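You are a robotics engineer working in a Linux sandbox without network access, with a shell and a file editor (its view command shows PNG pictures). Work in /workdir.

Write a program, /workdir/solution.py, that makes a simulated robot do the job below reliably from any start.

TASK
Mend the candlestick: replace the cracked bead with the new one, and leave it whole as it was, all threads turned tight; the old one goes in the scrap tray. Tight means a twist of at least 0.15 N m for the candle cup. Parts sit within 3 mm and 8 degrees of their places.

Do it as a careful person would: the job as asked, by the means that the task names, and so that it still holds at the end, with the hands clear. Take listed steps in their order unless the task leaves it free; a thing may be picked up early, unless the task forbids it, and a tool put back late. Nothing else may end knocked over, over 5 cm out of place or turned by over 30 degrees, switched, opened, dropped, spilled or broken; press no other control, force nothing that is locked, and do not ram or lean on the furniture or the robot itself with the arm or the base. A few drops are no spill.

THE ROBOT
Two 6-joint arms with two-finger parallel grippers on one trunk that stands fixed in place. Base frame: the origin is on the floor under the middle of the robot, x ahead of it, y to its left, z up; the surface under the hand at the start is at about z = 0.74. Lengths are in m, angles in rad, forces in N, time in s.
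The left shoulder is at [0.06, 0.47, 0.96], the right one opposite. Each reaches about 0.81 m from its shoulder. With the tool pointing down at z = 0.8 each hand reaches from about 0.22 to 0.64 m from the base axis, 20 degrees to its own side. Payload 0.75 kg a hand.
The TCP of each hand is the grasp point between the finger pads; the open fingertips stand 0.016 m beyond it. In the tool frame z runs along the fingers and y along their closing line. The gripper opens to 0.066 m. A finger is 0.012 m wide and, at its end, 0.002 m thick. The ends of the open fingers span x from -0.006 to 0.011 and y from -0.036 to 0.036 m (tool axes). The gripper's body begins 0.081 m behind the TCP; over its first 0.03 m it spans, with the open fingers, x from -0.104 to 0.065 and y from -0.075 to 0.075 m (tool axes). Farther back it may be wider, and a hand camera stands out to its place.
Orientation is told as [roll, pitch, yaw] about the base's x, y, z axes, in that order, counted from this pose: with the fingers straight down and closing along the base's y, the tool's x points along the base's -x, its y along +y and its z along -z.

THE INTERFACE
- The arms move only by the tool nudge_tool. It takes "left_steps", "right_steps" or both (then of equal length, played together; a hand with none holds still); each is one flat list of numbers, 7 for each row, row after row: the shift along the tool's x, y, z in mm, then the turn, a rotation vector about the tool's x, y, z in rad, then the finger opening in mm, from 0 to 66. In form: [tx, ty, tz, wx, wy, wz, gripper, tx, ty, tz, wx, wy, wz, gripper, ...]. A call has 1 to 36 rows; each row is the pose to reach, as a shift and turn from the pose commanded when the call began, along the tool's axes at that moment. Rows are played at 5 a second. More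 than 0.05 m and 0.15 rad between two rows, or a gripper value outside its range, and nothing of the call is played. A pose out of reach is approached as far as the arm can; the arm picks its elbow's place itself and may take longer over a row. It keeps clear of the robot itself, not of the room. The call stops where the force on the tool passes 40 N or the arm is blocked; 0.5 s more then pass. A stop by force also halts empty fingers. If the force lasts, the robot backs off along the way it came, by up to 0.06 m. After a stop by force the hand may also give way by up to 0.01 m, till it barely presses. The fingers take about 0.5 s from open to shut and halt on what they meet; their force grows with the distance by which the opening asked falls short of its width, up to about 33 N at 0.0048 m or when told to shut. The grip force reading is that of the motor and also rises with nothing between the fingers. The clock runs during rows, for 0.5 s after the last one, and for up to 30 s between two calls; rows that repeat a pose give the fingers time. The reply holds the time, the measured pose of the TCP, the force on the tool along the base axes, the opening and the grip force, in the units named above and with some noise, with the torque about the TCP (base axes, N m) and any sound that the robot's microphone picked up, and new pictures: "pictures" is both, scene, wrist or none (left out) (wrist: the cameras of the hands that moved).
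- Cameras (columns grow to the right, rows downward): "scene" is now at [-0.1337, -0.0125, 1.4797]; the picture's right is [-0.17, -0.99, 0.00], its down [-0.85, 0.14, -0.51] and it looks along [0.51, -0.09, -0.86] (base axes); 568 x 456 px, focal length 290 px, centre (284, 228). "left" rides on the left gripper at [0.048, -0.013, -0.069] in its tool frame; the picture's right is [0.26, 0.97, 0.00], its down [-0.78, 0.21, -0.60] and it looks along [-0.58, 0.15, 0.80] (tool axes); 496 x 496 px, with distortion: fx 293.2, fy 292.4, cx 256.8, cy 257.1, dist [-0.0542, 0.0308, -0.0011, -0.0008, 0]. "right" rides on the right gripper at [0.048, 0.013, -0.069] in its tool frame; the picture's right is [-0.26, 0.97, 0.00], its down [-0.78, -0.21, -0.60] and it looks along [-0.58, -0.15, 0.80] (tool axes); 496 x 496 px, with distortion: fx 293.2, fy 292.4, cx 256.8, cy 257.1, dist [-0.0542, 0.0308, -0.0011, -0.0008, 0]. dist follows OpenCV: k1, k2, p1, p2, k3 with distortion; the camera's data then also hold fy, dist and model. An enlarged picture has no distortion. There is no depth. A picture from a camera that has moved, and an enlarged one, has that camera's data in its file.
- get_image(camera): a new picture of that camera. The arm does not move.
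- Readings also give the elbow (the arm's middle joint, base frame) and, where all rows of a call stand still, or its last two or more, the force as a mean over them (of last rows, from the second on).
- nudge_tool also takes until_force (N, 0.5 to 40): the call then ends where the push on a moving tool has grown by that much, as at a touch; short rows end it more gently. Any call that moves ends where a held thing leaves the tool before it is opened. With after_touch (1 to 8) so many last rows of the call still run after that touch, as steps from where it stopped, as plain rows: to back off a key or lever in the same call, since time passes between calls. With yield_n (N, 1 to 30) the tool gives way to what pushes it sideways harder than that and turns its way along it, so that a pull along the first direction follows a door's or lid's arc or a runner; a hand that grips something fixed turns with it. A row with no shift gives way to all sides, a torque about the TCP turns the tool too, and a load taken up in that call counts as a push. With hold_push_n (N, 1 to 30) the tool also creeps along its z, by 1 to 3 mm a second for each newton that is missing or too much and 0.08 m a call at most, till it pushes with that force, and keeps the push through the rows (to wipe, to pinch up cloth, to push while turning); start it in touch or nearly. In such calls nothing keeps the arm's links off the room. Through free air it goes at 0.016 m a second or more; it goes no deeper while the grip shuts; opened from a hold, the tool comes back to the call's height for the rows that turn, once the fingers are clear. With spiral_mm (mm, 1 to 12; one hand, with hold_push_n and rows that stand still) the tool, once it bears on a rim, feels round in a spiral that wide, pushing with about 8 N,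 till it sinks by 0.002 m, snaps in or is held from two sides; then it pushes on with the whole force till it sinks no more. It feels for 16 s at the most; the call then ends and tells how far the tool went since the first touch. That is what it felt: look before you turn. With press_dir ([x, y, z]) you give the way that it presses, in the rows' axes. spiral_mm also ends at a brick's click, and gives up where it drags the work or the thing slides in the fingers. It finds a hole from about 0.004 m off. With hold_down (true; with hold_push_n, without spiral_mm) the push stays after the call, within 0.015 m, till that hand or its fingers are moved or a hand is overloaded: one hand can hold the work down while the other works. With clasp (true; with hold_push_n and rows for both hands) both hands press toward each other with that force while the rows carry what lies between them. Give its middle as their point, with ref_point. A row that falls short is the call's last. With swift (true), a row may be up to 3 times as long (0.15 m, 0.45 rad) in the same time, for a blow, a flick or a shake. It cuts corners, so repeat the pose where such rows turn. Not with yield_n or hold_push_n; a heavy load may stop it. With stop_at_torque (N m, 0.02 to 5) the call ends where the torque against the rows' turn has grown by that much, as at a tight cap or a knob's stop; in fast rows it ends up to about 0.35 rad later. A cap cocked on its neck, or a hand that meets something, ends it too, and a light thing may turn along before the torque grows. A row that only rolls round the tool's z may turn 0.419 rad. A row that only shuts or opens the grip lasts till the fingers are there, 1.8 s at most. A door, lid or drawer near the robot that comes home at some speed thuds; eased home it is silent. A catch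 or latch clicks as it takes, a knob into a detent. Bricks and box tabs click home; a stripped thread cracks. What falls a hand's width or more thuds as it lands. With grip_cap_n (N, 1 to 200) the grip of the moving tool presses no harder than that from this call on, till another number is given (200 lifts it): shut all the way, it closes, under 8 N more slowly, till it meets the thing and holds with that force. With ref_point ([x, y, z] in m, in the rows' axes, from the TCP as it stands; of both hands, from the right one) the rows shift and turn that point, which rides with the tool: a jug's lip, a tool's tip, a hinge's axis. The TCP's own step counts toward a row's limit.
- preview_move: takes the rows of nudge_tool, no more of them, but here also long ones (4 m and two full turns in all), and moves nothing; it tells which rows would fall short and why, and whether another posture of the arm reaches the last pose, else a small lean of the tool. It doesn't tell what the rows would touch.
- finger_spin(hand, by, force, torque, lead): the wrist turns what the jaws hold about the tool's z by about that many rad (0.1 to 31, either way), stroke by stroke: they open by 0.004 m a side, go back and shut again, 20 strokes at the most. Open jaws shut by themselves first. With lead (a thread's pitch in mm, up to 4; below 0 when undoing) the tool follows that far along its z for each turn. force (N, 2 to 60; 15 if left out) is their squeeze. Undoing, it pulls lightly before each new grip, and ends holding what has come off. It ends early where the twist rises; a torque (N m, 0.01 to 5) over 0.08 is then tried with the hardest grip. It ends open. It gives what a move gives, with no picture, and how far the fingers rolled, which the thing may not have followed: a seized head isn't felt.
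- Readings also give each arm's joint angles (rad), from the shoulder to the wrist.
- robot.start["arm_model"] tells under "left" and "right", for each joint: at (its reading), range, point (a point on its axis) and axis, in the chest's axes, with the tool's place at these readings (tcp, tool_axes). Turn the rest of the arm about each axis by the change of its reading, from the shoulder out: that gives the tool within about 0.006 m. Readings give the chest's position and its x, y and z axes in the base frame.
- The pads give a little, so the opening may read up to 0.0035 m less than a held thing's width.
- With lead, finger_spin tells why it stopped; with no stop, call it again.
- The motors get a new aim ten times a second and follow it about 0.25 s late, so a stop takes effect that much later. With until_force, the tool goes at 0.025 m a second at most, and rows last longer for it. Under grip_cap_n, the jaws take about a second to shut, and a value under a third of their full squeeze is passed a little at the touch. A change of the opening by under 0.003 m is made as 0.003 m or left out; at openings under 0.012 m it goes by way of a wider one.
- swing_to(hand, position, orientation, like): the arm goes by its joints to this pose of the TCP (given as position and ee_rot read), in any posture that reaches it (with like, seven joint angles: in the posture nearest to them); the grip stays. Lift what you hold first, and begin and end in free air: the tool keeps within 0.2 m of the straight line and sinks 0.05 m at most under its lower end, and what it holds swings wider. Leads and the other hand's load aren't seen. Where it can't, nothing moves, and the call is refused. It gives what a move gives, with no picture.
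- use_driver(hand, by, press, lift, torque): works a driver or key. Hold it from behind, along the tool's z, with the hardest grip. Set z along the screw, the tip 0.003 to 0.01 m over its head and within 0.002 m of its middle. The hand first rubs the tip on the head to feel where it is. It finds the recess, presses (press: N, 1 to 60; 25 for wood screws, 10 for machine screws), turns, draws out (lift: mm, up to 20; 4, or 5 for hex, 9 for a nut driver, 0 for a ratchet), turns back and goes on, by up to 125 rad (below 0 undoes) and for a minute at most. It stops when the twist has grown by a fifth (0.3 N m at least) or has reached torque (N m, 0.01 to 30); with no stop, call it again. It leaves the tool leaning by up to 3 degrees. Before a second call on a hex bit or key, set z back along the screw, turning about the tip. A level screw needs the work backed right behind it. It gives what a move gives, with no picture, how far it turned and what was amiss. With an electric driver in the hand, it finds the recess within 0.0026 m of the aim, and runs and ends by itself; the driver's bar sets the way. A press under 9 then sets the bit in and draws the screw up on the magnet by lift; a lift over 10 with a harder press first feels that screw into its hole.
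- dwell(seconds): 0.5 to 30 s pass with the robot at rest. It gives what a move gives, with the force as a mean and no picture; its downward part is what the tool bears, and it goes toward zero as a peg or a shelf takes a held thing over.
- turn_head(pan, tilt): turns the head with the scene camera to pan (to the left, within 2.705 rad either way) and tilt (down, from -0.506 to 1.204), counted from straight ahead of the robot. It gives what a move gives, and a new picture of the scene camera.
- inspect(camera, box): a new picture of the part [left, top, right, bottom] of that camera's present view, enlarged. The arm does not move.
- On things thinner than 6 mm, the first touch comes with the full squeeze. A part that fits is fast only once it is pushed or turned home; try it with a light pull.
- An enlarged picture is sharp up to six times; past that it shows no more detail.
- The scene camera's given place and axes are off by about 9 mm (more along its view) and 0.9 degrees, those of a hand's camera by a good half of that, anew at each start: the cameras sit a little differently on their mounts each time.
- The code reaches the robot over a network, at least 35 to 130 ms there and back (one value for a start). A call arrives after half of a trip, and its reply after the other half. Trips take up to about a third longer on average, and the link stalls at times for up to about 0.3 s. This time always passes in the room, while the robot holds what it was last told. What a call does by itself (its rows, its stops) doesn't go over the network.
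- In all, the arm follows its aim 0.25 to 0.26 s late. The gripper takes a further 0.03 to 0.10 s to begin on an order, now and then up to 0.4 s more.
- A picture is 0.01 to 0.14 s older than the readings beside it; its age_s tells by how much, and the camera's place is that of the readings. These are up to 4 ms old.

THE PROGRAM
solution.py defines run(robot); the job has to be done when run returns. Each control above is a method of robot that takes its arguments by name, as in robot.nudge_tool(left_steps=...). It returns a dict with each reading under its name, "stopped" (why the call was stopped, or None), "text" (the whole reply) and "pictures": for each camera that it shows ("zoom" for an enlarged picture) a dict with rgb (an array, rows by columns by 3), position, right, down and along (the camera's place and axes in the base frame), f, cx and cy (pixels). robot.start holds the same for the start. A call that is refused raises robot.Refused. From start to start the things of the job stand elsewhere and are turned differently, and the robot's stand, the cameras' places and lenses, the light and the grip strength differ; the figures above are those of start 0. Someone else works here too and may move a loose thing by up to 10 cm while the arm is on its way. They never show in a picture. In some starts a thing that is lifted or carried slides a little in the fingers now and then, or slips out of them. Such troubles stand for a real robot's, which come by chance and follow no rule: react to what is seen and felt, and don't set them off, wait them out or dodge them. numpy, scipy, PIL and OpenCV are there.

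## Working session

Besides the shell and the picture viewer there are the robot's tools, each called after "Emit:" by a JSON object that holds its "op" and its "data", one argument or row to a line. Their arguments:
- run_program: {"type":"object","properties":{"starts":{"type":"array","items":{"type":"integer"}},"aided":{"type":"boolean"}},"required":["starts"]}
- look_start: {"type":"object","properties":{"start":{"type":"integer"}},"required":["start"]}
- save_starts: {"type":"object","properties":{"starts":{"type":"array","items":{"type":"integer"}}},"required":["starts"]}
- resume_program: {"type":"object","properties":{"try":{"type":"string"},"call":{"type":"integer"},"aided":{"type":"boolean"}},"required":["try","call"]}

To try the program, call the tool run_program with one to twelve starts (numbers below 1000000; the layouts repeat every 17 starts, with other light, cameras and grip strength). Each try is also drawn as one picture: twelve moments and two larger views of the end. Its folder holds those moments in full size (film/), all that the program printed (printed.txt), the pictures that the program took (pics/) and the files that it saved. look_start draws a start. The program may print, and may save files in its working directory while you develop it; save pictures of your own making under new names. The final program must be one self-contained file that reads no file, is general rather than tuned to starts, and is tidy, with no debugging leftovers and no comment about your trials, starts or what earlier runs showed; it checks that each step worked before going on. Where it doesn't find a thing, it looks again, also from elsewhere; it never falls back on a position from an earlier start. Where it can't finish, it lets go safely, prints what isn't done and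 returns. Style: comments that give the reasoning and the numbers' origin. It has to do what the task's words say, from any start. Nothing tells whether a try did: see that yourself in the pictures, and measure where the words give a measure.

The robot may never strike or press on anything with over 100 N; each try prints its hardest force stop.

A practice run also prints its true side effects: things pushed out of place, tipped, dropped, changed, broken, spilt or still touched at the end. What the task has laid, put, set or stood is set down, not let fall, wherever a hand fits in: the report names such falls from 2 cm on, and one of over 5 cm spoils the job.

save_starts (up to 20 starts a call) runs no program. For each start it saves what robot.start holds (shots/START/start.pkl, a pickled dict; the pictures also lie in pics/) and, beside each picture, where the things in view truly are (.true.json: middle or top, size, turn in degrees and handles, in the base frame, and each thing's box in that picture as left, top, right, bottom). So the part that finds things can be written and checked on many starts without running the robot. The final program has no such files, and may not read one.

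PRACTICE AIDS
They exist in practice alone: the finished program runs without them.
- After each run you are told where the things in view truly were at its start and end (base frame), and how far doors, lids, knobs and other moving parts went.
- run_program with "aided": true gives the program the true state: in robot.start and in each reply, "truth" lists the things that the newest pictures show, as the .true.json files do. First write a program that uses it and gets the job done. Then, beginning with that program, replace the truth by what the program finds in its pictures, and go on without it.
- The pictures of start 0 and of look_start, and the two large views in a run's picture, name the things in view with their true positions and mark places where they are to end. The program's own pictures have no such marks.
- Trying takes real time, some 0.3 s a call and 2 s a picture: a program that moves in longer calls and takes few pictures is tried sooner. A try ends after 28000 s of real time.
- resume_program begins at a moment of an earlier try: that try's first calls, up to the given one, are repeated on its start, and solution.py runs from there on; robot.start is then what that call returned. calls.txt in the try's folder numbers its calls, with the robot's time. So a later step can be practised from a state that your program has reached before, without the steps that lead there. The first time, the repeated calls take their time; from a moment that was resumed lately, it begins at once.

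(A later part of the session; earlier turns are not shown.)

```bash
cd /workdir; cat src/f_scene.py src/g_bench.py
```

```text
TRAY_HALF, TRAY_FLOOR, TRAY_RIM = np.array([0.045, 0.055]), 0.004, 0.028
BOARD_TOP, BOARD_THICKNESS = 0.752, 0.012


def find_rectangle(view, kind, middle, reach, half, step):
    """The pose of a level rectangle within reach of middle, and its score (1 is perfect).

    kind is a picture that holds 1 where the colour is the rectangle's, -1 where it is that of its
    surroundings, and 0 where something hides them. A band inside and one outside the edge count.
    """
    count = int((reach + np.linalg.norm(half)) / step)
    grid = np.stack(np.meshgrid(*[np.arange(-count, count + 1) * step] * 2), -1)
    plan = np.nan_to_num(view.colours(view.project(middle + np.dstack([grid, 0 * grid[..., 0]])), kind))
    size = int((np.linalg.norm(half) + 5 * step) / step)
    local = np.stack(np.meshgrid(*[np.arange(-size, size + 1) * step] * 2), -1)
    best = (-1.0, None)
    for yaw in np.arange(-30, 30) * np.pi / 60:
        outside = (np.abs(local @ turn(yaw * UP)[:2, :2]) - half).max(-1)
        bands = (-np.sign(outside) * (np.abs(outside) < 4 * step)).astype(np.float32)
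        scores = cv2.filter2D(plan, -1, bands / np.abs(bands).sum(), borderType=cv2.BORDER_CONSTANT)
        if scores.max() > best[0]:
            best = scores.max(), frame(turn(yaw * UP), middle + np.r_[grid.reshape(-1, 2)[scores.argmax()], 0])
    return best[1], best[0]


def board_in(view):
    """The board's rough pose, as a dark green rectangle on wood, or None."""
    kind = np.clip((0.08 - warmth(cv2.GaussianBlur(view.rgb, (0, 0), 0.7))) / 0.14, -1, 1)
    pose, score = find_rectangle(view, kind, np.array([0.45, 0.0, BOARD_TOP]), 0.4, BOARD_HALF, 0.006)
    return pose if score > 0.35 else None


def fit_board(view, board, free):
    """Lay the board's outline on a picture of the head camera and set the view's pose to suit.

    The camera's given pose is off by about 9 mm and 0.9 degrees. With free, the board may move
    too, and so gets its place. Returns the board's pose, or None if it isn't seen.
    """
    def board_at(x):
        return board @ frame(turn(x[2] * UP), [x[0], x[1], 0.0])

    def camera_at(x):
        return inverse(board_at(x)) @ view.given @ frame(turn(x[6:]), x[3:6])

    spread = np.r_[np.array([0.02, 0.02, 0.05]) * (1 if free else 1e-3), [0.012] * 3, [0.016] * 3]
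    x, _, met = fit_edges(view, board_outline, camera_at, np.zeros(9), np.diag(spread) ** 2,
                          (30, 20, 10, 5, 3), wood_to_board)
    if met.sum() < 80:
        return None
    view.pose = board_at(x) @ camera_at(x)
    return board_at(x)


def tray_in(view, middle, reach):
    """The pose of the red tray's underside, or None. Its red outline is mostly that of its rim."""
    warm, light = warmth(cv2.GaussianBlur(view.rgb, (0, 0), 1.0)), view.rgb.mean(-1)
    kind = (warm > 0.65).astype(np.float32) - ((warm < 0.5) & (light > 45))
    pose, score = find_rectangle(view, kind, middle + 0.85 * TRAY_RIM * UP, reach, TRAY_HALF + 0.003, 0.003)
    return shifted(pose, -0.85 * TRAY_RIM * UP) if score > 0.45 else None


ROD, LOOSE, TRAY, HELD, LOST = "on the rod", "on the bench", "in the tray", "held", "lost"
ROD_TIP = 0.113         # above the board
FINGERTIP = 0.016       # beyond the TCP
PAD_MIDDLE, PAD_HALF = 0.003, 0.0055        # the pads' middle line lies this far along the tool's x


class Part:
    """A part of the candlestick, and where it is."""

    def __init__(self, name, shape, width, seat, tips, depth):
        self.name, self.shape, self.width = name, shape, width
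        self.seat = seat            # height of its underside above the board when it is on the rod
        self.tips = tips            # the fingertips stay this far above its underside,
        self.depth = depth          # and reach this far past the point that they squeeze
        self.opening = min(66.0, 1000 * width + 15)
        self.place, self.pose = ROD, None       # its origin is in its underside, z along its axis
        self.seen = False           # in the newest picture

    def grasp(self, lean):
        """Its pose in tool axes when it stands upright and is taken with this lean."""
        height = self.tips + self.depth * np.cos(lean) + PAD_HALF * abs(np.sin(lean))
        return inverse(tool_pose(height * UP, 0.0, lean) @ frame(np.eye(3), [-PAD_MIDDLE, 0, self.depth - FINGERTIP]))

    def middle(self):
        return apply(self.pose, self.shape.height / 2 * UP)


@functools.lru_cache
def gripper_points(opening):
    """Points on the skin of the gripper, in tool axes. Its body is a cross within the given bounds."""
    def box(*spans):
        grid = np.array(list(itertools.product(*[np.linspace(a, b, int((b - a) / 9) + 2) for a, b in spans])))
        return grid[(grid[..., None] == np.array(spans)).any((1, 2))]

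    boxes = [box((-28, 28), (-75, 75), (-111, -81)),        # the fingers' rail
             box((-104, -28), (-25, 25), (-130, -81)),      # a bracket
             box((28, 68), (-28, 28), (-95, -62)),          # the camera
             box((-36, 36), (-36, 36), (-235, -111))]       # motor and wrist
    for back in range(0, 97, 6):    # a finger widens toward the body as its edges do in the pictures
        finger = box((-2 - back / 3, 9 + back / 6), (back / 12, 2 + 0.42 * back), (16 - back, 16 - back))
        boxes += [(finger + [0, opening / 2, 0]) * [1, side, 1] for side in (-1, 1)]
    return np.unique(np.vstack(boxes), axis=0) / 1000


class Block:
    """Something in the way: an upright block with rounded corners, solid from its top down."""

    def __init__(self, pose, top, radius=0.0, half=(0.0, 0.0)):
        self.pose, self.top, self.radius, self.half = pose, top, radius, np.array(half)

    def across(self, points):
        """How far these points lie outside it, seen from above."""
        beyond = np.abs((points - self.pose[:3, 3]) @ self.pose[:3, :2]) - self.half
        return np.linalg.norm(np.maximum(beyond, 0), axis=-1) + np.minimum(beyond.max(-1), 0) - self.radius

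    def gap(self, points):
        across, above = self.across(points), points[:, 2] - self.top
        return (np.hypot(np.maximum(across, 0), np.maximum(above, 0)) + np.minimum(np.maximum(across, above), 0)).min()


def upright(point):
    return frame(np.eye(3), point)


class Bench:
    """What stands where, as last seen, and how a hand gets about among it."""

    def __init__(self):
        self.board = self.tray = self.foot = None
        # widths as the fingers read them; seats as measured in pictures from the side
        self.cup = Part("candle cup", CUP, 0.027, 0.102, 0.016, 0.010)
        self.pan = Part("drip pan", PAN, 0.056, 0.098, 0.002, 0.0055)
        self.collar = Part("upper collar", COLLAR, 0.0265, 0.089, 0.002, 0.0025)
        self.old_bead = Part("cracked bead", BEAD, 0.032, 0.063, 0.004, 0.009)
        self.new_bead = Part("new bead", BEAD, 0.032, 0.063, 0.004, 0.009)
        self.parts = [self.cup, self.pan, self.collar, self.old_bead, self.new_bead]
        self.steadying = []         # blocks for the hand that holds the foot

    def on_axis(self, height):
        return self.foot[:3, 3] + height * UP

    def floors(self):
        """The surfaces that things stand on: table, board and the tray's floor."""
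        return [Block(self.board, BOARD_TOP - BOARD_THICKNESS, half=(2.0, 2.0)),
                Block(self.board, BOARD_TOP, half=BOARD_HALF), Block(self.tray, BOARD_TOP + TRAY_FLOOR, half=TRAY_HALF)]

    def levels(self, point, within=0.0):
        """The heights at which something may stand within this distance of the point."""
        heights = []
        for floor in self.floors():
            outside = floor.across(point)
            if outside <= within:
                heights = [floor.top] + (heights if outside > -within else [])
        return heights

    def blocks(self, but=None):
        """Everything that stands on those surfaces, and the robot's own deck."""
        blocks = [Block(self.foot, BOARD_TOP + top, radius) for radius, top in
                  ((RING_RADIUS, 0.007), (0.03, 0.014), (0.014, 0.063), (0.003, ROD_TIP))]
        for part in self.parts:
            if part is not but and part.place in (ROD, LOOSE, TRAY):
                tilt = np.hypot(*part.pose[:2, 2])
                radius = np.hypot(part.shape.radius, tilt * part.shape.height / 2)
                top = part.middle()[2] + abs(part.pose[2, 2]) * part.shape.height / 2 + tilt * part.shape.radius
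                blocks.append(Block(upright(part.middle()), top, radius))
        for x, y in ((1, 0), (-1, 0), (0, 1), (0, -1)):
            wall = self.tray @ upright([x * TRAY_HALF[0], y * TRAY_HALF[1], 0])
            blocks.append(Block(wall, BOARD_TOP + TRAY_RIM, 0.003, TRAY_HALF * [abs(y), abs(x)]))
        blocks.append(Block(self.board @ upright([0.044, 0.141, 0]), BOARD_TOP + 0.01, 0.005))   # the board's steel pin
        blocks.append(Block(np.eye(4), 0.836, half=(0.18, 0.6)))
        return blocks + self.steadying

    def crowding(self, tool, opening, part=None):
        """0 if the gripper has 2 cm to spare around it at this pose, and infinite if it touches something."""
        points = apply(tool, gripper_points(opening))
        gaps = np.array([block.gap(points) for block in self.blocks(but=part)])
        if min(gaps.min(), *(floor.gap(points) for floor in self.floors())) < 0.0005:
            return np.inf
        return (np.maximum(1 - gaps / 0.02, 0) ** 2).sum()

    def rise(self, part, point):
        """How far the hand goes up from a part at this point, so that either passes over the other or the rod."""
        if point[2] > BOARD_TOP + 0.04:
            return max(BOARD_TOP + ROD_TIP - point[2], part.shape.height - part.tips) + 0.012
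        return max(part.shape.height, TRAY_RIM) + 0.012

    def stance(self, hand, part, held, point):
        """The best pose of the hand with the part standing at this point, after its cost."""
        best = (np.inf, None)
        for twist in sorted(np.arange(-2.4, 2.5, 0.3), key=abs):
            cost = 0.15 * abs(twist)
            tool = frame(turn((hand.heading(point) + twist) * UP), point) @ inverse(held)
            if cost < best[0]:
                cost += self.crowding(tool, part.opening, part)
            if cost < best[0]:
                cost += hand.strain(shifted(tool, self.rise(part, point) * UP))
            if cost < best[0]:
                cost += hand.strain(tool)
            if cost < best[0]:
                best = (cost, tool)
        return best

    def parking(self, hand, part, held):
        """The best pose of the hand for standing the part on a free spot of the board, after its cost.

        The spots lie on the robot's side of the rod, where the right hand reaches them well.
        """
        blocks, spots, best = self.blocks(but=part), [], (np.inf, None)
        for x in np.arange(part.shape.radius + 0.012 - BOARD_HALF[0], 0.04, 0.02):
            for y in np.arange(part.shape.radius + 0.012 - BOARD_HALF[1], 0.15, 0.02):
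                point = apply(self.board, [x, y, 0])
                gaps = np.array([block.across(point) for block in blocks]) - part.shape.radius
                if gaps.min() > 0.015:
                    far = np.linalg.norm(point - apply(self.board, [-0.07, -0.12, 0]))
                    spots.append((3 * far + (np.maximum(1 - gaps / 0.045, 0) ** 2).sum(), tuple(point)))
        for cost, point in sorted(spots):
            if cost < best[0]:
                more, tool = self.stance(hand, part, held, np.array(point))
                if cost + more < best[0]:
                    best = (cost + more, tool)
        return best

    def target(self, hand, part, held, place):
        """The best pose of the hand for leaving the part at this place, after its cost."""
        if place == LOOSE:
            return self.parking(hand, part, held)
        point = self.on_axis(part.seat) if place == ROD else self.tray[:3, 3] + TRAY_FLOOR * UP
        return self.stance(hand, part, held, point)

    def travel(self, hand, goal):
        """Take the hand to this pose by the lowest way that keeps 15 mm from everything."""
        points = gripper_points(max(hand.opening, round(1000 * hand.gap())))
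        if hand.part is not None:
            rims = [circle(hand.part.shape.radius, z, 16)[0] for z in (0.0, hand.part.shape.height)]
            points = np.vstack([points, apply(hand.held, np.vstack(rims))])
        blocks = self.blocks() + self.floors()

        def gaps(tool):
            moved = apply(tool, points)
            return np.array([block.gap(moved) for block in blocks])

        def raised(tool, height, pull):
            """Far out, the arm gains height only by drawing in."""
            lift = max(height - tool[2, 3], 0.0)
            return shifted(tool, lift * (UP - pull * turn(hand.heading(tool[:3, 3]) * UP)[:, 0]))

        start = hand.pose()
        least = np.minimum(np.minimum(gaps(start), gaps(goal)) - 0.002, 0.015)
        for height in min(start[2, 3], goal[2, 3]) + np.arange(0, 0.26, 0.02):
            for pull in (0.0, 0.4, 0.8):
                corners = [raised(end, height, pull) for end in (start, goal) if end[2, 3] < height]
                route = hand.arcs(corners + [goal])
                if route is not None and all((gaps(hand.calibration.tool(q)) >= least).all() for q in route):
                    return hand.follow(route)
        raise Setback(f"the {hand.side} hand finds no free way")

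    def spot(self, view, part, middle, radius):
        """The pose of a part that stands within radius of middle in this picture, or None."""
        sighting, found = Sighting(view, view.pose, part.shape), []
        half = min(radius, 16 * sighting.pixel_size(middle))
        count = int(np.ceil((radius - half) / (2 * half)))
        for x, y in itertools.product(2 * half * np.arange(-count, count + 1), repeat=2):
            for level in self.levels(middle + [x, y, 0], half + 0.005):
                point = np.r_[middle[:2] + [x, y], level]
                if np.hypot(x, y) < radius + half and view.shows(point + part.shape.height / 2 * UP, 16):
                    found.append(sighting.slide(upright(point), np.eye(3)[:2], half))
        for _, pose in sorted(found, key=lambda match: -match[0])[:6]:
            pose, met = sighting.refine(pose, [0.003, 0.003, 0.0005, 0.005, 0.005])
            stands = min(abs(level - pose[2, 3]) for level in self.levels(pose[:3, 3], 0.005)) < 0.003
            if stands and sighting.convinces(pose, met) and not self.mistaken(view, part, pose):
                return upright(pose[:3, 3])
        return None

    def mistaken(self, view, part, pose):
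        """Whether the other bead or the lower collar lies on the line of sight to this pose."""
        twins = [other.middle() for other in self.parts
                 if other is not part and other.shape is part.shape and other.place in (ROD, LOOSE, TRAY)]
        if part is self.collar:
            twins.append(self.on_axis(0.0585))
        eye = view.pose[:3, 3]
        sight = unit(apply(pose, part.shape.height / 2 * UP) - eye)
        return any(np.linalg.norm(np.cross(twin - eye, sight)) < 0.8 * part.shape.radius for twin in twins)

    def see_foot(self, view):
        """Update the foot's place within its ring. Returns how far it is lifted, or None if it isn't seen."""
        sighting = Sighting(view, view.pose, FOOT)
        pose, met = sighting.refine(self.foot, [0.001, 0.001, 0.0003, 0.002, 0.002])
        if met < 0.25:      # the pan and cup hide over half of its outline
            return None
        self.foot = upright(np.r_[pose[:2, 3], BOARD_TOP])
        return 0.0

    def see_on_rod(self, view, part, height):
        """The pose of a part that is on the rod at about this height, or None."""
        sighting = Sighting(view, view.pose, part.shape)
        _, pose = sighting.slide(upright(self.on_axis(height)), np.eye(3)[:2], 0.003)
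        pose, met = sighting.refine(pose, [0.001, 0.001, 0.001, 0.005, 0.005])
        return upright(pose[:3, 3]) if sighting.convinces(pose, met) else None
```

```bash
cd /workdir; cat src/h_job.py src/i_run.py src/dev.py; cat off.py rep.sh
```

```text
PITCH = 0.001           # of the cup's thread, which is four turns long
CUP_FREE = 0.106        # the cup's underside when it rests on top of its thread
CUP_GRIP = 0.032        # the TCP above that underside while the cup is turned
CARRY_FORCE, SPIN_FORCE, FULL_FORCE = 15, 10, 200


class Job:
    """The steps of the repair."""

    def __init__(self, robot):
        self.link, self.bench = Link(robot), Bench()
        self.right, self.left = Hand(self.link, "right"), Hand(self.link, "left")
        self.busy = None        # the hand that is over the board
        self.way_back = []      # for the hand that holds the foot
        self.lean = self.sweep = self.pace = 0.0        # of the strokes that turn the cup

    # Looking about

    def overview(self):
        """An enlarged picture of the board from the head camera, or None. The hands have to be aside."""
        bench = self.bench
        view = self.link.picture("scene")
        board = board_in(view) if bench.board is None else bench.board
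        if board is None:
            return None
        corners = view.project(apply(board, [[x, y, 0] for x in (-0.2, 0.2) for y in (-0.33, 0.33)]))
        view = self.link.picture("scene", np.clip([corners.min(0), corners.max(0)], 0, view.rgb.shape[1::-1]).ravel())
        board = fit_board(view, board, free=bench.board is None)
        if board is None:
            return None
        if bench.board is None:
            bench.board = board
        return view

    def survey(self):
        """Find board, tray and new bead. The board's pose as seen here is the frame for all that follows."""
        bench = self.bench
        for hand in (self.left, self.right):
            hand.swing(hand.aside)
            hand.grip(48)
        for pan, tilt in ((-0.05, 0.85), (-0.3, 0.95), (0.3, 0.95), (0.0, 0.65)):
            self.link.call("turn_head", pan=pan, tilt=tilt)
            view = self.overview()
            if view is not None:
                bench.tray = tray_in(view, bench.board[:3, 3], 0.33)
                if bench.tray is not None:
                    break
        else:
            raise Trouble("the board with the scrap tray isn't to be seen")
        bench.foot = upright(bench.board[:3, 3])
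        for part in bench.parts:
            part.pose = upright(bench.on_axis(part.seat))
        bench.new_bead.place = LOST
        self.note(bench.new_bead, bench.spot(view, bench.new_bead, bench.board[:3, 3], 0.33))

    def note(self, part, pose):
        """Record where a part was seen standing, if it was."""
        if pose is not None:
            part.pose = pose
            part.place = TRAY if self.bench.floors()[2].across(part.middle()) < 0 else LOOSE
        return pose is not None

    def look(self, hand):
        """A picture from the hand. Loose parts that someone has moved are followed as far as it shows them."""
        bench, view = self.bench, hand.look(self.bench.board)
        for part in bench.parts:
            part.seen = False
            if part.place in (LOOSE, TRAY) and view.shows(part.middle(), 100):
                part.seen = any(self.note(part, bench.spot(view, part, part.pose[:3, 3], radius))
                                for radius in (0.008, 0.11))
        return view

    def use(self, hand):
        """Only one hand works over the board at a time; the other waits aside."""
        if self.busy not in (None, hand):
            self.bench.travel(self.busy, self.busy.aside)
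        self.busy = hand

    def viewpoint(self, hand, point, twist, lean, height):
        """Go to the nearest pose at this height from which the hand's camera faces the point."""
        yaw = hand.heading(point) + twist
        for back in np.arange(0.06, 0.4, 0.02):
            goal = tool_pose(np.r_[point[:2], BOARD_TOP + height] - back * turn(yaw * UP)[:, 0], yaw, lean)
            if hand.strain(goal) < 0.3 and self.bench.crowding(goal, hand.opening) == 0:
                self.bench.travel(hand, goal)
                return True
        return False

    def calibrate(self, hand):
        """Look at the ring from several sides, until the hand's true pose is known."""
        self.use(hand)
        seen = 0
        for twist, lean, height in ((0, 0, 0.24), (0.7, 0, 0.21), (-0.7, 0, 0.21), (0, 0.3, 0.19),
                                    (0.35, 0.15, 0.27), (-0.35, 0.3, 0.23), (1.0, 0.3, 0.2), (-1.0, 0.15, 0.25)):
            if self.viewpoint(hand, self.bench.foot[:3, 3], twist, lean, height):
                seen += hand.look(self.bench.board).sees_board
            if seen >= 4 and hand.fingers_seen:
                return
        raise Trouble(f"the {hand.side} hand's camera doesn't make out the board and its fingers")

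    def search(self, part):
        """Look for a lost part: from above where it was, with the head camera, then along the board."""
        bench = self.bench
        last = part.pose[:3, 3]
        hand = self.busy or self.right
        self.use(hand)
        if self.viewpoint(hand, last, 0.0, 0.0, 0.17):
            view = hand.look(bench.board)
            height = CUP_FREE if part is bench.cup else part.seat
            pose = bench.see_on_rod(view, part, height) if self.belongs_on_rod(part) else None
            if pose is not None:
                part.place, part.pose = ROD, pose
                return
            if self.note(part, bench.spot(view, part, last, 0.15)):
                return
        self.use(None)
        view = self.overview()
        if view is not None and self.note(part, bench.spot(view, part, bench.board[:3, 3], 0.4)):
            return
        for hand, y in ((self.right, -0.2), (self.right, -0.05), (self.left, 0.05), (self.left, 0.2)):
            self.use(hand)
            for x, twist in ((-0.1, 0.5), (0.1, -0.5)):
                point = apply(bench.board, [x, y, 0])
                if self.viewpoint(hand, point, twist, 0.0, 0.2):
                    if self.note(part, bench.spot(hand.look(bench.board), part, point, 0.2)):
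                        return
        raise Trouble(f"the {part.name} isn't to be found")

    def belongs_on_rod(self, part):
        """Whether the rod carries just what goes under this part."""
        return len([other for other in self.bench.parts if other.place == ROD]) == \
            len({other.seat for other in self.bench.parts if other.seat < part.seat})

    # Moving one part

    def bring(self, part, place):
        """Get a part to its place, whatever happens to it on the way."""
        setbacks = []
        while part.place != place:
            try:
                if part.place == LOST:
                    self.search(part)
                elif part.place == HELD:
                    self.put(self.busy, part, place)
                else:
                    self.pick(*self.plan(part, place), part)
            except Setback as setback:
                setbacks.append(setback)
                self.recover()
                if len(setbacks) >= 10:
                    raise Trouble(f"the {part.name} doesn't get {place}: {setback}")

    def recover(self):
        """After a setback: see whether the part is still held, and get the hand into free air."""
        hand = self.busy
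        if hand is None:
            return
        part = hand.part
        if part is not None and not self.holds(hand, part):
            part.place, part.pose, hand.part = LOST, hand.pose() @ hand.held, None
            hand.grip(part.opening)
        now = hand.pose()
        near_rod = np.linalg.norm((now[:3, 3] - self.bench.foot[:3, 3])[:2]) < 0.03
        for lift in np.arange(BOARD_TOP + (0.16 if near_rod else 0.07) - now[2, 3], 0.002, -0.005):
            if hand.route(hand.line([shifted(now, lift * UP)], 0.01)) is not None:
                hand.move(shifted(now, lift * UP), stride=0.006, free=False)
                break
        if not hand.aim_is_known:
            hand.swing(hand.aim)

    def holds(self, hand, part):
        """The pads give by up to 3.5 mm."""
        return part.width - 0.005 < hand.gap() < part.width + 0.003

    def plan(self, part, place):
        """The hand and grasp for taking the part to its place, else to a spot on the way."""
        for stop in (place, LOOSE):
            best = (np.inf,)
            for hand, bias in ((self.right, 0.0), (self.left, 0.3)):
                for lean in (0.0, 0.1, 0.2, 0.3, 0.4, 0.5, 0.6, -0.15, -0.3):
                    held, cost = part.grasp(lean), bias + 2 * abs(lean)
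                    if cost < best[0]:
                        more, tool = self.bench.stance(hand, part, held, part.pose[:3, 3])
                        cost += more
                    if cost < best[0]:
                        cost += self.bench.target(hand, part, held, stop)[0]
                    if cost < best[0]:
                        best = (cost, hand, held, tool)
            if best[0] < np.inf:
                return best[1:]
        raise Trouble(f"no hand gets at the {part.name}")

    def sight(self, hand, part):
        """Look at a part that is about to be taken. Returns how far it is from where it was thought to be."""
        before = part.pose[:3, 3]
        view = self.look(hand)
        if part.place == ROD:
            self.bench.see_foot(view)
            pose = self.bench.see_on_rod(view, part, before[2] - BOARD_TOP)
            part.seen = pose is not None
            if part.seen:
                part.pose = pose
        if not part.seen:
            part.place = LOST
            raise Setback("it isn't where it was")
        if np.linalg.norm(part.pose[:3, 3] - before) > 0.006:
            raise Setback("it has been moved")
        return part.pose[:3, 3] - before

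    def pick(self, hand, held, tool, part):
        bench = self.bench
        self.use(hand)
        hand.opening = part.opening
        rise = bench.rise(part, part.pose[:3, 3]) * UP
        bench.travel(hand, shifted(tool, rise))
        tool = shifted(tool, self.sight(hand, part))
        hand.settle(shifted(tool, rise), 0.0015, 0.004)
        hand.settle(tool, 0.0008, 0.001, stride=0.008)
        tool = shifted(tool, self.sight(hand, part))
        across, up, _ = hand.miss(tool)
        if across > 0.0015 or abs(up) > 0.0015:
            hand.settle(tool, 0.0008, 0.001)
        hand.grip(0, CARRY_FORCE)
        # the fingers have drawn the part into their middle
        hand.part, part.place = part, HELD
        hand.held = inverse(hand.pose()) @ tool @ held
        hand.held[1, 3] = held[1, 3]
        if not self.holds(hand, part):
            raise Setback("the fingers have missed it")
        hand.move(shifted(hand.pose(), rise), stride=0.005, free=False)

    def see_held(self, hand):
        """Look how the part sits in the fingers now: it may have slid or swivelled between the pads."""
        part, view = hand.part, self.look(hand)
        if not self.holds(hand, part):
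            raise Setback("it has slipped out")
        sighting = Sighting(view, view.mount, part.shape)
        middle = upright(part.shape.height / 2 * UP)
        matches = []
        for swivel in (0.0, 0.15, -0.15, 0.3, -0.3, 0.5, -0.5):
            swivelled = hand.held @ middle @ frame(turn([0, swivel, 0]), np.zeros(3)) @ inverse(middle)
            score, pose = sighting.slide(swivelled, np.eye(3)[[0, 2]], 0.01)
            matches.append((score - 0.1 * abs(swivel), pose))
        pose, met = sighting.refine(max(matches, key=lambda match: match[0])[1], [0.002, 0.001, 0.002, 0.03, 0.1])
        if apart(pose, hand.held)[1] < 0.07:    # no more than the fit's own scatter
            centre = apply(pose, middle[:3, 3])
            pose = frame(hand.held[:3, :3], centre - hand.held[:3, :3] @ middle[:3, 3])
            pose, met = sighting.refine(pose, [0.001, 0.001, 0.001, 0.002, 0.002])
        if sighting.convinces(pose, met):
            hand.held = pose
        return view

    def put(self, hand, part, place):
        self.see_held(hand)
        for stop in (place, LOOSE):
            tool = self.bench.target(hand, part, hand.held, stop)[1]
            if tool is not None:
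                goal = tool @ hand.held
                return self.thread(hand, part, goal) if stop == ROD else self.set_down(hand, part, goal)
        raise Trouble(f"there is no room to put the {part.name} down")

    def let_go(self, hand, part, goal):
        """Open the fingers, and rise to see that the part stands at its goal."""
        part.pose, hand.part = upright((hand.pose() @ hand.held)[:3, 3]), None
        part.pose[2, 3] = goal[2, 3]
        hand.grip(part.opening)
        hand.move(shifted(hand.pose(), self.bench.rise(part, goal[:3, 3]) * UP), stride=0.01)
        self.sight(hand, part)

    def set_down(self, hand, part, goal):
        bench = self.bench
        bench.travel(hand, shifted(goal, bench.rise(part, goal[:3, 3]) * UP) @ inverse(hand.held))
        view = self.see_held(hand)
        if bench.floors()[2].across(goal[:3, 3]) < 0:
            tray = tray_in(view, bench.tray[:3, 3], 0.11)
            if tray is not None and apart(tray, bench.tray)[0] > 0.015:
                bench.tray = tray
                raise Setback("the tray has been moved")
        if min(block.across(goal[:3, 3]) for block in bench.blocks()) < part.shape.radius + 0.008:
            raise Setback("something has been put on its spot")
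        hand.settle(shifted(goal, 0.005 * UP) @ inverse(hand.held), 0.002, 0.0015, stride=0.008)
        self.see_held(hand)
        # the soft arm ends a small way down about 1.5 mm short
        hand.move(shifted(goal, -0.0015 * UP) @ inverse(hand.held), stride=0.002, free=False)
        self.note(part, goal)
        self.let_go(hand, part, goal)

    def thread(self, hand, part, goal):
        """Lower a part over the rod. Its chamfered hole catches the rod's tip from 2.5 mm off."""
        bench = self.bench
        seat = CUP_FREE if part is bench.cup else part.seat

        def tool(height):
            return frame(goal[:3, :3], bench.on_axis(height)) @ inverse(hand.held)

        bench.travel(hand, tool(ROD_TIP + 0.012))
        if bench.see_foot(self.see_held(hand)) is None:
            raise Setback("the foot isn't to be seen")
        hand.settle(tool(ROD_TIP + 0.004), 0.0005, 0.0015, stride=0.004)
        for height, stride in ((max(seat - 0.001, ROD_TIP - 0.01), 0.002), (seat - 0.0015, 0.004)):
            hand.move(tool(height), stride=stride, free=False)
            self.see_held(hand)
            pose = hand.pose() @ hand.held
            off = pose[:3, 3] - bench.on_axis(max(height, seat))
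            if off[2] > 0.004 or np.hypot(off[0], off[1]) > 0.003 or pose[2, 2] < np.cos(0.15):
                raise Setback("it doesn't go down over the rod")
        part.place = ROD
        self.let_go(hand, part, upright(bench.on_axis(seat)))

    # The cup's thread

    def steady_foot(self, newtons):
        """Press the shut left fingertips on the foot's dome: loose, the foot would turn at 0.12 N m."""
        bench, hand = self.bench, self.left
< truncated lines 317-387 >
... 0.0015, 0.004)

    def grip_cup(self, twist, force):
        hand, cup = self.right, self.bench.cup
        hand.settle(self.at_cup(cup.pose[2, 3] - BOARD_TOP, twist), 0.0013, 0.002, pace=self.pace)
        hand.grip(0, force)
        if not self.holds(hand, cup):
            raise Setback("the fingers have missed the cup")

    def spin_cup(self, turns, force):
        """Turn the cup stroke by stroke; above 0 undoes it. The hand follows the thread's lead."""
        hand, cup = self.right, self.bench.cup
        way = np.sign(turns)
        for _ in range(int(np.ceil(abs(turns) * np.pi / self.sweep))):
            self.grip_cup(-way * self.sweep, force)
            before = cup.pose[2, 3] - BOARD_TOP
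            after = np.clip(before + way * PITCH * self.sweep / np.pi, cup.seat - 0.0005, CUP_FREE)
            hand.move(self.at_cup(after - 0.0005, way * self.sweep), pace=self.pace, free=False)
            cup.pose = upright(self.bench.on_axis(after))
            hand.grip(cup.opening)

    def leave_cup(self):
        """Rise from the cup, and return the height at which it is seen."""
        hand = self.right
        hand.grip(self.bench.cup.opening)
        hand.move(self.at_cup(0.14, hand.twist(hand.pose())), stride=0.01)
        self.sight(hand, self.bench.cup)
        return self.bench.cup.pose[2, 3] - BOARD_TOP

    def unscrew(self):
        self.steady_foot(8)
        self.reach_round_cup(-1)
        self.spin_cup(0.2, FULL_FORCE)
        self.spin_cup(4.5, 20)
        self.leave_cup()
        self.release_foot()

    def wind_up(self):
        """Twist the cup in small steps with the full grip, and return the most that it has taken (N m).

        A step adds 0.1 N m at most. The wrist's own friction is 0.03 N m, and is taken off.
        """
        hand, torques = self.right, [0.0]
        self.grip_cup(min(self.sweep, 0.4), FULL_FORCE)
        step = frame(turn(-0.02 * hand.pose()[:3, :3].T @ UP), np.zeros(3))
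        for steps in range(35):
            hand.play([hand.aim @ step])
            torques.append(-np.dot(hand.value("wrist_torque"), hand.reading()[:3, 2]) - 0.03)
            most = np.convolve(torques, [0.5, 0.5]).max()
            if most > 0.24 or (steps >= 8 and most < 0.08):
                break
        hand.grip(self.bench.cup.opening)
        return most

    def tighten(self):
        self.steady_foot(8)
        self.reach_round_cup(1)
        # with a light grip the fingers slip as soon as the cup is down
        self.spin_cup(-5, SPIN_FORCE)
        for _ in range(5):
            if self.wind_up() > 0.18:
                break
            self.spin_cup(-1, SPIN_FORCE)
        else:
            raise Trouble("the cup doesn't get tight")
        self.leave_cup()
        self.release_foot()

    def mend(self):
        bench = self.bench
        self.survey()
        self.calibrate(self.right)
        self.calibrate(self.left)
        if bench.new_bead.place == LOST:
            self.search(bench.new_bead)
        self.unscrew()
        for part in (bench.cup, bench.pan, bench.collar):
            self.bring(part, LOOSE)
        self.bring(bench.old_bead, TRAY)
        for part in (bench.new_bead, bench.collar, bench.pan, bench.cup):
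            self.bring(part, ROD)
        self.tighten()
        self.use(None)


def run(robot):
    job = Job(robot)
    try:
        job.mend()
        print("The candlestick is mended, and the cracked bead lies in the scrap tray.")
    except (Trouble, Setback, robot.Refused) as reason:
        print(f"Not done: {reason}.")

# ---------------- development only ----------------
import pickle, sys, base64, zlib, time, traceback
np.set_printoptions(precision=4, suppress=True, linewidth=170)
_LOG = open('log.txt', 'w')
def log(*a, **k): print(*a, **k, file=_LOG); _LOG.flush()
T0 = time.time(); SHOTS = []; CALLS = [0]; JOB = [None]; DEPTH = [0]; STACK = []
def mm(v): return np.round(np.asarray(v) * 1000, 1)
def keep(tag, view, hand=None, **more):
    d = dict(view.__dict__); d['rgb'] = cv2.imencode('.png', view.rgb.astype(np.uint8))[1]
    SHOTS.append(dict(tag=tag, view=d, tool=None if hand is None else hand.pose(), gap=None if hand is None else hand.gap(), **more))
    return view
def dump(**more): pickle.dump((SHOTS, more), open('d.pkl', 'wb'))
def truth(r):
    T = {}
    for t in r.get('truth') or []:
        n = t['name']
        if n == 'gilt collar' and 'centre' in t:
            n = 'lower collar' if abs(t['centre'][2] - 0.8105) < 0.002 else 'upper collar'
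        T.setdefault(n, t)
    return T
ORIGIN = [None]
def truth_line(r):
    T = truth(r); s = ''
    if ORIGIN[0] is None and 'candlestick foot' in T: ORIGIN[0] = np.array(T['candlestick foot']['centre']) * [1, 1, 0] + [0, 0, .752]
    for n in ('candlestick foot', 'candle cup', 'drip pan', 'upper collar', 'cracked bead', 'new bead'):
        t = T.get(n)
        if t and 'centre' in t and ORIGIN[0] is not None:
            s += f" | {n.split()[0] if 'bead' in n else n.split()[-1]} {mm(np.array(t['centre']) - ORIGIN[0])} y{t.get('yaw')} t{t.get('tilt')}"
    return s
_call = Link.call
def _counted(self, control, **a):
    CALLS[0] += 1
    r = _call(self, control, **a)
    ex = [l for l in r['text'].split('\n') if l and not l.startswith(('t:', 'left_', 'right_', 'chest', 'head pan', 'truth')) and 'joints allow' not in l and 'picture' not in l.lower()[:40] and 'camera' not in l.lower()[:40]]
    if r.get('stopped') or any('sound' in l.lower() or 'heard' in l.lower() or 'thud' in l.lower() for l in ex):
        log('   ' * DEPTH[0], '!! call', CALLS[0], control, r.get('stopped'), ex)
    if r.get('truth'): self.truth = r
    return r
Link.call = _counted
def rel(p):
    b = JOB[0].bench
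    return mm(apply(inverse(b.board), p)) if b.board is not None else mm(p)
def brief(a):
    if isinstance(a, Part): return a.name
    if isinstance(a, Hand): return a.side
    if isinstance(a, View): return 'view'
    if isinstance(a, np.ndarray) and a.shape == (4, 4):
        return f"T{rel(a[:3, 3])}z{np.round(a[:3, 2], 2)}" if a[2, 3] > 0.5 else f"H{mm(a[:3, 3])}z{np.round(a[:3, 2], 2)}"
    if isinstance(a, np.ndarray): return str(mm(a))
    if isinstance(a, (tuple, list)): return '(' + ', '.join(brief(x) for x in a) + ')'
    if isinstance(a, float): return f'{a:.4g}'
    return str(a)
def traced(cls, name, after=None, quiet=False):
    f = getattr(cls, name)
    def g(self, *a, **k):
        pad = '   ' * DEPTH[0]; t0 = time.process_time(); STACK.append(name)
        if not quiet: log(pad, f"> {name} {brief(a)} #{CALLS[0]} t={JOB[0].link.now['t']} r={time.time() - T0:.0f}")
        DEPTH[0] += 1
        try:
            r = f(self, *a, **k)
        except Exception as e:
            log(pad, f"< {name} RAISED {type(e).__name__}: {e}")
            raise
        finally:
            DEPTH[0] -= 1; STACK.pop()
        s = after(self, r, *a, **k) if after else (brief(r) if r is not None else '')
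        cpu = time.process_time() - t0
        if s or (quiet and cpu > 2): log(pad, f"< {name} {s}" + (f" cpu {cpu:.1f}" if quiet and cpu > 1 else ''))
        return r
    setattr(cls, name, g)
def _look(h, view, board):
    j = JOB[0]
    keep('/'.join(STACK), view, h, held=h.held if h.part else None, part=h.part.name if h.part else None, foot=j.bench.foot, board=j.bench.board, side=h.side,
         parts={p.name: (p.place, p.pose) for p in j.bench.parts}, truth=getattr(h.link, 'truth', {}).get('truth'))
    return f"shot {len(SHOTS) - 1} board {view.sees_board} fingers {h.fingers_seen} tcp {rel(h.pose()[:3, 3])} gap {h.gap()}" + truth_line(getattr(h.link, 'truth', {}))
def _force(h): return f"F {h.value('contact_force')} gap {h.gap()} gf {h.value('grasp_force')}"
def _move(h, r, *goals, **k):
    a, u, an = h.miss(goals[-1])
    return f"{h.side[0]} #{CALLS[0]} to {rel(goals[-1][:3, 3])} miss {a * 1000:.1f} {u * 1000:.1f} {an:.3f} " + _force(h) + (f" tq {-np.dot(h.value('wrist_torque'), h.reading()[:3, 2]):.2f}" if 'spin_cup' in STACK else '')
def _mid(p): return f"{p.name} {p.place} mid {rel(p.middle())}"
def instrument():
    for n in ('survey', 'calibrate', 'search', 'bring', 'recover', 'plan', 'pick', 'put', 'let_go', 'set_down', 'thread', 'steady_foot', 'release_foot',
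              'reach_round_cup', 'spin_cup', 'leave_cup', 'unscrew', 'wind_up', 'tighten', 'give_up', 'inspect'):
        if hasattr(Job, n): traced(Job, n)
    traced(Job, 'plan_strokes', lambda j, r: f"lean {j.lean} sweep {j.sweep:.2f}", quiet=True)
    traced(Job, 'sight', lambda j, r, h, p, *a, **k: f"{_mid(p)} off {mm(r)} foot {rel(j.bench.foot[:3, 3])}", quiet=True)
    traced(Job, 'see_held', lambda j, r, h: f"held mid {mm(apply(h.held, h.part.shape.height / 2 * UP))} axis {np.round(h.held[:3, 2], 3)} world mid {rel(apply(h.pose() @ h.held, h.part.shape.height / 2 * UP))}", quiet=True)
    traced(Job, 'overview', lambda j, r: (keep('overview', r), 'ok')[1] if r is not None else 'none', quiet=True)
    traced(Hand, 'look', _look, quiet=True)
    traced(Hand, 'move', _move, quiet=True)
    traced(Hand, 'press', lambda h, r, *a: _force(h) + f" tcp {rel(h.pose()[:3, 3])}", quiet=True)
    traced(Hand, 'grip', lambda h, r, *a, **k: f"{a} " + _force(h), quiet=True)
    traced(Hand, 'play', lambda h, r, *a, **k: f"tq {-np.dot(h.value('wrist_torque'), h.reading()[:3, 2]):.3f} lag {turn_of(h.reading()[:3, :3].T @ h.aim[:3, :3])[2]:.3f} gap {h.gap()} gf {h.value('grasp_force')}" if STACK[-1:] == ['wind_up'] else '', quiet=True)
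    traced(Bench, 'travel', lambda b, r, h, g: _move(h, r, g) + f' twist {h.twist(g):.2f} q {np.round(h.joints(), 2)}', quiet=True)
    f = Sighting.convinces
    def conv(self, T, met):
        r = f(self, T, met)
        name = {id(CUP): 'cup', id(PAN): 'pan', id(COLLAR): 'collar', id(BEAD): 'bead', id(FOOT): 'foot'}[id(self.shape)]
        sc = self.slide(T, np.eye(3)[:2], 0.0)[0]
        if sc + met > 0.8 or STACK[-1] == 'see_held': log('   ' * DEPTH[0], f"  conv {name} {r} score {sc:.2f} met {met:.2f}")
        return r
    Sighting.convinces = conv
_init = Job.__init__
def _jinit(self, robot):
    _init(self, robot); JOB[0] = self
    if robot.start.get('truth'): self.link.truth = robot.start; truth_line(robot.start)
Job.__init__ = _jinit

class _P(pickle.Pickler):
    def persistent_id(self, o):
        if isinstance(o, Link): return 'link'
        if isinstance(o, Shape): return [k for k in ('CUP', 'PAN', 'COLLAR', 'BEAD', 'FOOT') if globals()[k] is o][0]
        if isinstance(o, type) and o.__name__ in ('Job', 'Hand', 'Bench', 'Part', 'Block', 'Chain', 'Calibration'): return o.__name__
def checkpoint(name):
    import io
    b = io.BytesIO(); _P(b).dump((JOB[0], CALLS[0], ORIGIN[0]))
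    open(f'ck_{name}.txt', 'w').write(base64.b64encode(zlib.compress(b.getvalue())).decode())
    log('CHECKPOINT', name, CALLS[0])
def restore(robot, blob):
    import io
    link = Link(robot)
    class U(pickle.Unpickler):
        def persistent_load(self, k): return link if k == 'link' else globals()[k]
    JOB[0], CALLS[0], ORIGIN[0] = U(io.BytesIO(zlib.decompress(base64.b64decode(blob)))).load()
    return JOB[0]
def with_checkpoints():
    for n in ('bring', 'unscrew', 'tighten'):
        def make(n, f):
            def g(self, *a):
                if not [s for s in STACK if s in ('bring', 'unscrew', 'tighten')]: checkpoint(f"{CALLS[0]}_{n}" + (('_' + a[0].name.split()[-1]) if a else ''))
                return f(self, *a)
            return g
        setattr(Job, n, make(n, getattr(Job, n)))
_run = run
def run(robot):
    instrument(); with_checkpoints(); t0 = time.time()
    try:
        body(robot)
    except Exception:
        log(traceback.format_exc()); print(traceback.format_exc()[-700:])
    finally:
        log('END', CALLS[0], JOB[0].link.now['t'], 'real', round(time.time() - t0), 'cpu', round(time.process_time()))
        dump()
def body(robot): _run(robot)
# offline helpers
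import pickle,sys,glob,json,os
for f in sorted(glob.glob('/workdir/src/[a-h]_*.py')): exec(compile(open(f).read(),f,'exec'))
np.set_printoptions(precision=4, suppress=True, linewidth=170)
def mm(v): return np.round(np.asarray(v)*1000,1)
def draw(img,uv,col=(255,0,255),k=1,r=12):
    for u in uv:
        if np.all(np.abs(u)<1e4): cv2.circle(img,(int(round((u[0]+.5)*k*16-8)),int(round((u[1]+.5)*k*16-8))),r,col,-1,cv2.LINE_AA,4)
def tile(imgs,cols,path='/workdir/m.png',size=None):
    if size: imgs=[cv2.resize(i,(size,int(size*i.shape[0]/i.shape[1])),interpolation=cv2.INTER_AREA) for i in imgs]
    h=max(i.shape[0] for i in imgs); w=max(i.shape[1] for i in imgs)
    W=np.zeros((h*((len(imgs)+cols-1)//cols),w*cols,3),np.uint8)
    for k,i in enumerate(imgs): W[(k//cols)*h:(k//cols)*h+i.shape[0],(k%cols)*w:(k%cols)*w+i.shape[1]]=i
    cv2.imwrite(path,W[...,::-1])
def loadpic(f):
    j=json.load(open(f[:-4]+'.json')); j['rgb']=cv2.imread(f)[...,::-1]; return View(j)
def ray(v,uv):
    d=np.r_[(np.array(uv)-v.centre)/v.focal,1]; return v.pose[:3,:3]@d
def onz(v,uv,z):
    d=ray(v,uv); return v.pose[:3,3]+d*(z-v.pose[2,3])/d[2]
def rundir(n): return glob.glob(f'/workdir/runs/{int(n):03d}_*')[0] if str(n).isdigit() else '/workdir/runs/'+n
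class Shots:
    def __init__(s,n): s.S,s.more=pickle.load(open(rundir(n)+'/d.pkl','rb'))
    def __len__(s): return len(s.S)
    def __getitem__(s,k):
        d=s.S[k]; v=View.__new__(View); v.__dict__=dict(d['view']); v.rgb=cv2.imdecode(v.rgb,1).astype(np.float32); v.meta=d; return v
def label(im,t): cv2.putText(im,str(t),(5,16),0,0.5,(255,255,0),1,cv2.LINE_AA); return im
def crop(v,point,half,size=300,gamma=0.7,camera=None,outline=None):
    cam=v.pose if camera is None else camera
    mid=v.project(point,cam); k=size/2/(half/np.linalg.norm(point-cam[:3,3])*v.focal[0])
    M=np.array([[k,0,size/2-k*mid[0]],[0,k,size/2-k*mid[1]]])
    im=cv2.warpAffine((255*(v.rgb/255)**gamma).astype(np.uint8),M,(size,size),flags=cv2.INTER_CUBIC)
    if outline is not None:
        shape,T=outline; c=inverse(T)@cam; draw(im,(v.project(shape.outline(c[:3,3])[0],c)-mid)*k+size/2,r=12)
    return im
def true_of(m,name):
    for t in m['truth'] or []:
        n=t['name']
        if n=='gilt collar' and 'centre' in t: n='lower collar' if abs(t['centre'][2]-.8105)<.002 else 'upper collar'
        if n==name and 'centre' in t: return t
def true_origin(S):
    for s in S.S:
        t=s.get('truth') and true_of(s,'repair board')
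        if t: return np.array(t['centre'])*[1,1,0]+BOARD_TOP*UP
def true_point(m,t,O=None):
    b=true_of(m,'repair board'); O=np.array(b['centre'])*[1,1,0]+BOARD_TOP*UP if b else O
    return apply(m['board'],np.array(t['centre'])-O)
#!/bin/bash
# short report of runs
for d in /workdir/runs/$1_*; do echo "== $(basename $d) $(grep END $d/log.txt)"; grep -n "!!\|RAISED\|< wind_up\|< leave_cup\|plan_strokes\|Traceback\|Error" $d/log.txt | grep -v "< \(travel\|thread\|put\|pick\|set_down\|let_go\|play\|move\) RAISED" | sed 's/  */ /g; s/; the commanded.*//' | cut -c1-130; done
```

```bash
cd /workdir; sed -n 298,385p src/h_job.py; cat dry.py; ls runs; cat sh.py
```

```text
        bench.travel(hand, tool(ROD_TIP + 0.012))
        if bench.see_foot(self.see_held(hand)) is None:
            raise Setback("the foot isn't to be seen")
        hand.settle(tool(ROD_TIP + 0.004), 0.0005, 0.0015, stride=0.004)
        for height, stride in ((max(seat - 0.001, ROD_TIP - 0.01), 0.002), (seat - 0.0015, 0.004)):
            hand.move(tool(height), stride=stride, free=False)
            self.see_held(hand)
            pose = hand.pose() @ hand.held
            off = pose[:3, 3] - bench.on_axis(max(height, seat))
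            if off[2] > 0.004 or np.hypot(off[0], off[1]) > 0.003 or pose[2, 2] < np.cos(0.15):
                raise Setback("it doesn't go down over the rod")
        part.place = ROD
        self.let_go(hand, part, upright(bench.on_axis(seat)))

    # The cup's thread

    def steady_foot(self, newtons):
        """Press the shut left fingertips on the foot's dome: loose, the foot would turn at 0.12 N m."""
        bench, hand = self.bench, self.left
        self.use(hand)

        def tips_at(radius, height, twist, roll):
            # far over and on its side, the gripper leaves the cup free for the other hand
            yaw = hand.heading(bench.foot[:3, 3]) + twist
            slant = tool_pose(bench.on_axis(height) - radius * turn(yaw * UP)[:, 0], yaw, 0.85)
            return slant @ frame(turn(roll * UP), np.zeros(3)) @ upright([-PAD_MIDDLE, 0, -FINGERTIP])

        def way_in(twist, roll):
            return [tips_at(radius, height, twist, roll) for radius, height in ((0.09, 0.12), (0.06, 0.06), (0.034, 0.02))]

        def cost(twist, roll):
            poses = way_in(twist, roll)
            return max(hand.strain(pose) for pose in poses) + max(bench.crowding(pose, 0) for pose in poses) \
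                + 0.1 * abs(twist - 0.7) + 0.1 * (twist * roll < 0)

        side = min(itertools.product((0.3, 0.5, 0.7, 0.9, -0.3, -0.5, -0.7, -0.9), (np.pi / 2, -np.pi / 2)),
                   key=lambda side: cost(*side))
        if cost(*side) == np.inf:
            raise Trouble("the left hand doesn't get at the foot")
        hand.opening = 0
        bench.travel(hand, way_in(*side)[0])
        hand.move(way_in(*side)[1])
        bench.see_foot(hand.look(bench.board))
        hand.settle(way_in(*side)[2], 0.001, 0.002)
        bench.see_foot(hand.look(bench.board))
        # the dome is 13 mm high there, as the fingertips feel it
        hand.move(tips_at(0.034, 0.009, *side), stride=0.002, free=False)
        hand.press(tips_at(0.034, 0.009, *side), newtons)
        self.way_back, self.busy = way_in(*side)[::-1], None
        points = apply(hand.pose(), gripper_points(0))
        bench.steadying = [Block(upright(point), point[2], 0.01) for point in points[::40]]

    def release_foot(self):
        self.use(None)
        self.bench.steadying, self.busy = [], self.left
        self.left.move(*self.way_back, stride=0.01, free=False)
        self.left.opening = 48

    def plan_strokes(self):
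        """The lean, and the turn to either side, that give the longest strokes round the cup.

        Where the arm doesn't reach the cup from straight above, it leans and sweeps a cone.
        """
        hand, options = self.right, []
        for lean in (0.0, 0.1, 0.2, 0.3, 0.4):
            sweep = 0.0
            while sweep < 2.35 and all(hand.strain(self.at_cup(height, side * (sweep + 0.2), lean)) < 0.8
                                       for side in (-1, 1) for height in (0.102, 0.14)):
                sweep += 0.2
            options.append((sweep - 2 * lean, lean, sweep))
        _, self.lean, self.sweep = max(options)
        self.pace = 0.13 if self.lean else 0.33     # with no lean, only the wrist rolls
        if self.sweep < 0.3:
            raise Trouble("the right hand doesn't get round the cup")

    def at_cup(self, height, twist, lean=None):
        point = self.bench.on_axis(height + CUP_GRIP)
        return tool_pose(point, self.right.heading(point) + twist, self.lean if lean is None else lean)

    def reach_round_cup(self, twist):
        """Bring the open right fingers round the cup, looking at it from the strokes' ends first."""
        bench, hand = self.bench, self.right
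        self.use(hand)
        hand.opening = bench.cup.opening
        self.plan_strokes()
        bench.travel(hand, self.at_cup(0.14, 0.0))
        for side in (-1, 0, 1):
            hand.move(self.at_cup(0.14, side * twist * self.sweep), pace=self.pace)
# kinematic dry run: ideal eyes, joints with bands
exec(open('/workdir/off.py').read())
import time
class Fake:
    class Refused(Exception): pass
    def __init__(s,n):
        s.start=pickle.load(open(f'/workdir/shots/{n}/start.pkl','rb')); s.now=dict(s.start); s.t=0; s.calls=0
        s.ch={h:Chain(s.start,h) for h in ('left','right')}
        s.q={h:s.ch[h].at.copy() for h in s.ch}; s.cq={h:s.q[h].copy() for h in s.ch}; s.cmd={h:s.ch[h].pose(s.q[h]) for h in s.ch}
        s.true={}
        for f in glob.glob(f'/workdir/shots/{n}/**/*.true.json',recursive=True):
            j=json.load(open(f)); j=j if isinstance(j,list) else j.get('things',j.get('truth'))
            for t in j: s.true.setdefault(t['name'],t)
    def go(s,h,T):
        c=s.ch[h]; q=c.joints(T,s.cq[h])
        if q is None: print('   IK fail',h); return
        s.cq[h]=q; mid=q+Hand.SAG*c.weight(q); s.q[h]=np.clip(s.q[h],mid-Hand.HALF_BAND,mid+Hand.HALF_BAND)
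    def reply(s):
        s.calls+=1; s.t+=0.6
        for h,c in s.ch.items():
            T=c.pose(s.q[h]); s.now[h+'_position']=T[:3,3]; s.now[h+'_ee_rot']=Rotation.from_matrix(T[:3,:3]@TOOL_DOWN.T).as_euler('xyz')
            a=np.zeros(7); a[c.used]=s.q[h]; s.now[h+'_joint angles']=a
        s.now['stopped']=None; s.now['t']=s.t; return dict(s.now)
    def nudge_tool(s,left_steps=None,right_steps=None,**k):
        for h,rows in (('left',left_steps),('right',right_steps)):
            if rows is None: continue
            base=s.cmd[h]
            for r in np.reshape(rows,(-1,7)):
                s.cmd[h]=base@frame(turn(r[3:6]),r[:3]/1000); s.go(h,s.cmd[h]); s.t+=0.2; s.now[h+'_finger_gap']=r[6]/1000
        return s.reply()
    def swing_to(s,hand,position,orientation):
        T=frame(Rotation.from_euler('xyz',orientation).as_matrix()@TOOL_DOWN,position); a=s.cmd[hand]
        for k in range(10): s.go(hand,between(a,T,(k+1)/10,0))
        s.cmd[hand]=T; s.t+=2; return s.reply()
    def dwell(s,seconds): return s.reply()
    def turn_head(s,**k): return s.reply()
class V: sees_board=True
def make(n,verbose=True):
    r=Fake(n); j=Job(r); b=j.bench
    def centre(n): return np.array(r.true[n]['centre'] if 'centre' in r.true[n] else r.true[n]['top'])
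    C=centre('candlestick foot' if 'candlestick foot' in r.true else 'cracked bead')*[1,1,0]+BOARD_TOP*UP
    def survey():
        for h in (j.left,j.right): h.swing(h.aside); h.grip(48)
        b.board=upright(C); b.foot=upright(C); b.tray=upright(C+[.06,-.18,0])
        for p in b.parts: p.pose=upright(b.on_axis(p.seat))
        b.new_bead.place=LOOSE; b.new_bead.pose=upright(centre('new bead')*[1,1,0]+BOARD_TOP*UP)
    j.survey=survey
    for h in (j.left,j.right): h.look=lambda board:V(); h.fingers_seen=2
    j.look=lambda h:V(); j.sight=lambda h,p,*a,**k:np.zeros(3); j.see_held=lambda h:V(); j.holds=lambda h,p:True
    b.see_foot=lambda v:0.0; j.wind_up=lambda:0.3
    globals()['tray_in']=lambda *a:None
    return r,j
if __name__=='__main__':
  for n in [int(a) for a in sys.argv[1:]] or range(17):
    r,j=make(n); out=[]; t0=time.time()
    def wrap(name,fmt):
        f=getattr(j,name)
        def g(*a):
            res=f(*a); out.append(fmt(res,*a)); return res
        setattr(j,name,g)
    wrap('plan',lambda res,p,pl:f"{p.name.split()[0][:3]}{p.name.split()[1][:3]}:{res[0].side[0]}{np.arcsin(-res[1][0,2]):+.1f}")
    wrap('plan_strokes',lambda res:f"[{j.lean} {j.sweep:.1f}]"); wrap('recover',lambda res:'RECOVER'); wrap('steady_foot',lambda res,n:f"<{np.round(j.left.joints(),1)} c{j.bench.steadying.clear() or j.bench.crowding(j.left.pose()+np.outer([0,0,.01,0],[0,0,0,1]),0):.1f}>")
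    try: j.mend(); e='ok'
    except (Trouble,Setback) as x: e=repr(x)
    print(n,e,f"t={r.t:.0f} calls={r.calls} cpu={time.time()-t0:.0f}",' '.join(out),flush=True)
002_start0
003_start1
004_start1
005_start1
006_start1
006_start7
007_start1
007_start19
007_start7
008_start1
009_start1
010_start1
011_start1
012_start1
013_start1
014_start1
015_start1
016_start1
017_start1
018_start1
019_start1
020_start1
021_start0
021_start10
021_start15
021_start16
021_start2
021_start6
021_start7
021_start9
022_start1
023_start0
023_start1
023_start2
023_start3
023_start4
023_start5
023_start6
023_start7
024_start7
025_start17
025_start26
025_start27
025_start33
exec(open('/workdir/off.py').read())
S=Shots(sys.argv[1]); cols=int(sys.argv[2]); size=int(sys.argv[3])
tile([label((255*(S[int(k)].rgb/255)**0.75).astype(np.uint8),k) for k in sys.argv[4:]],cols,size=size)
```

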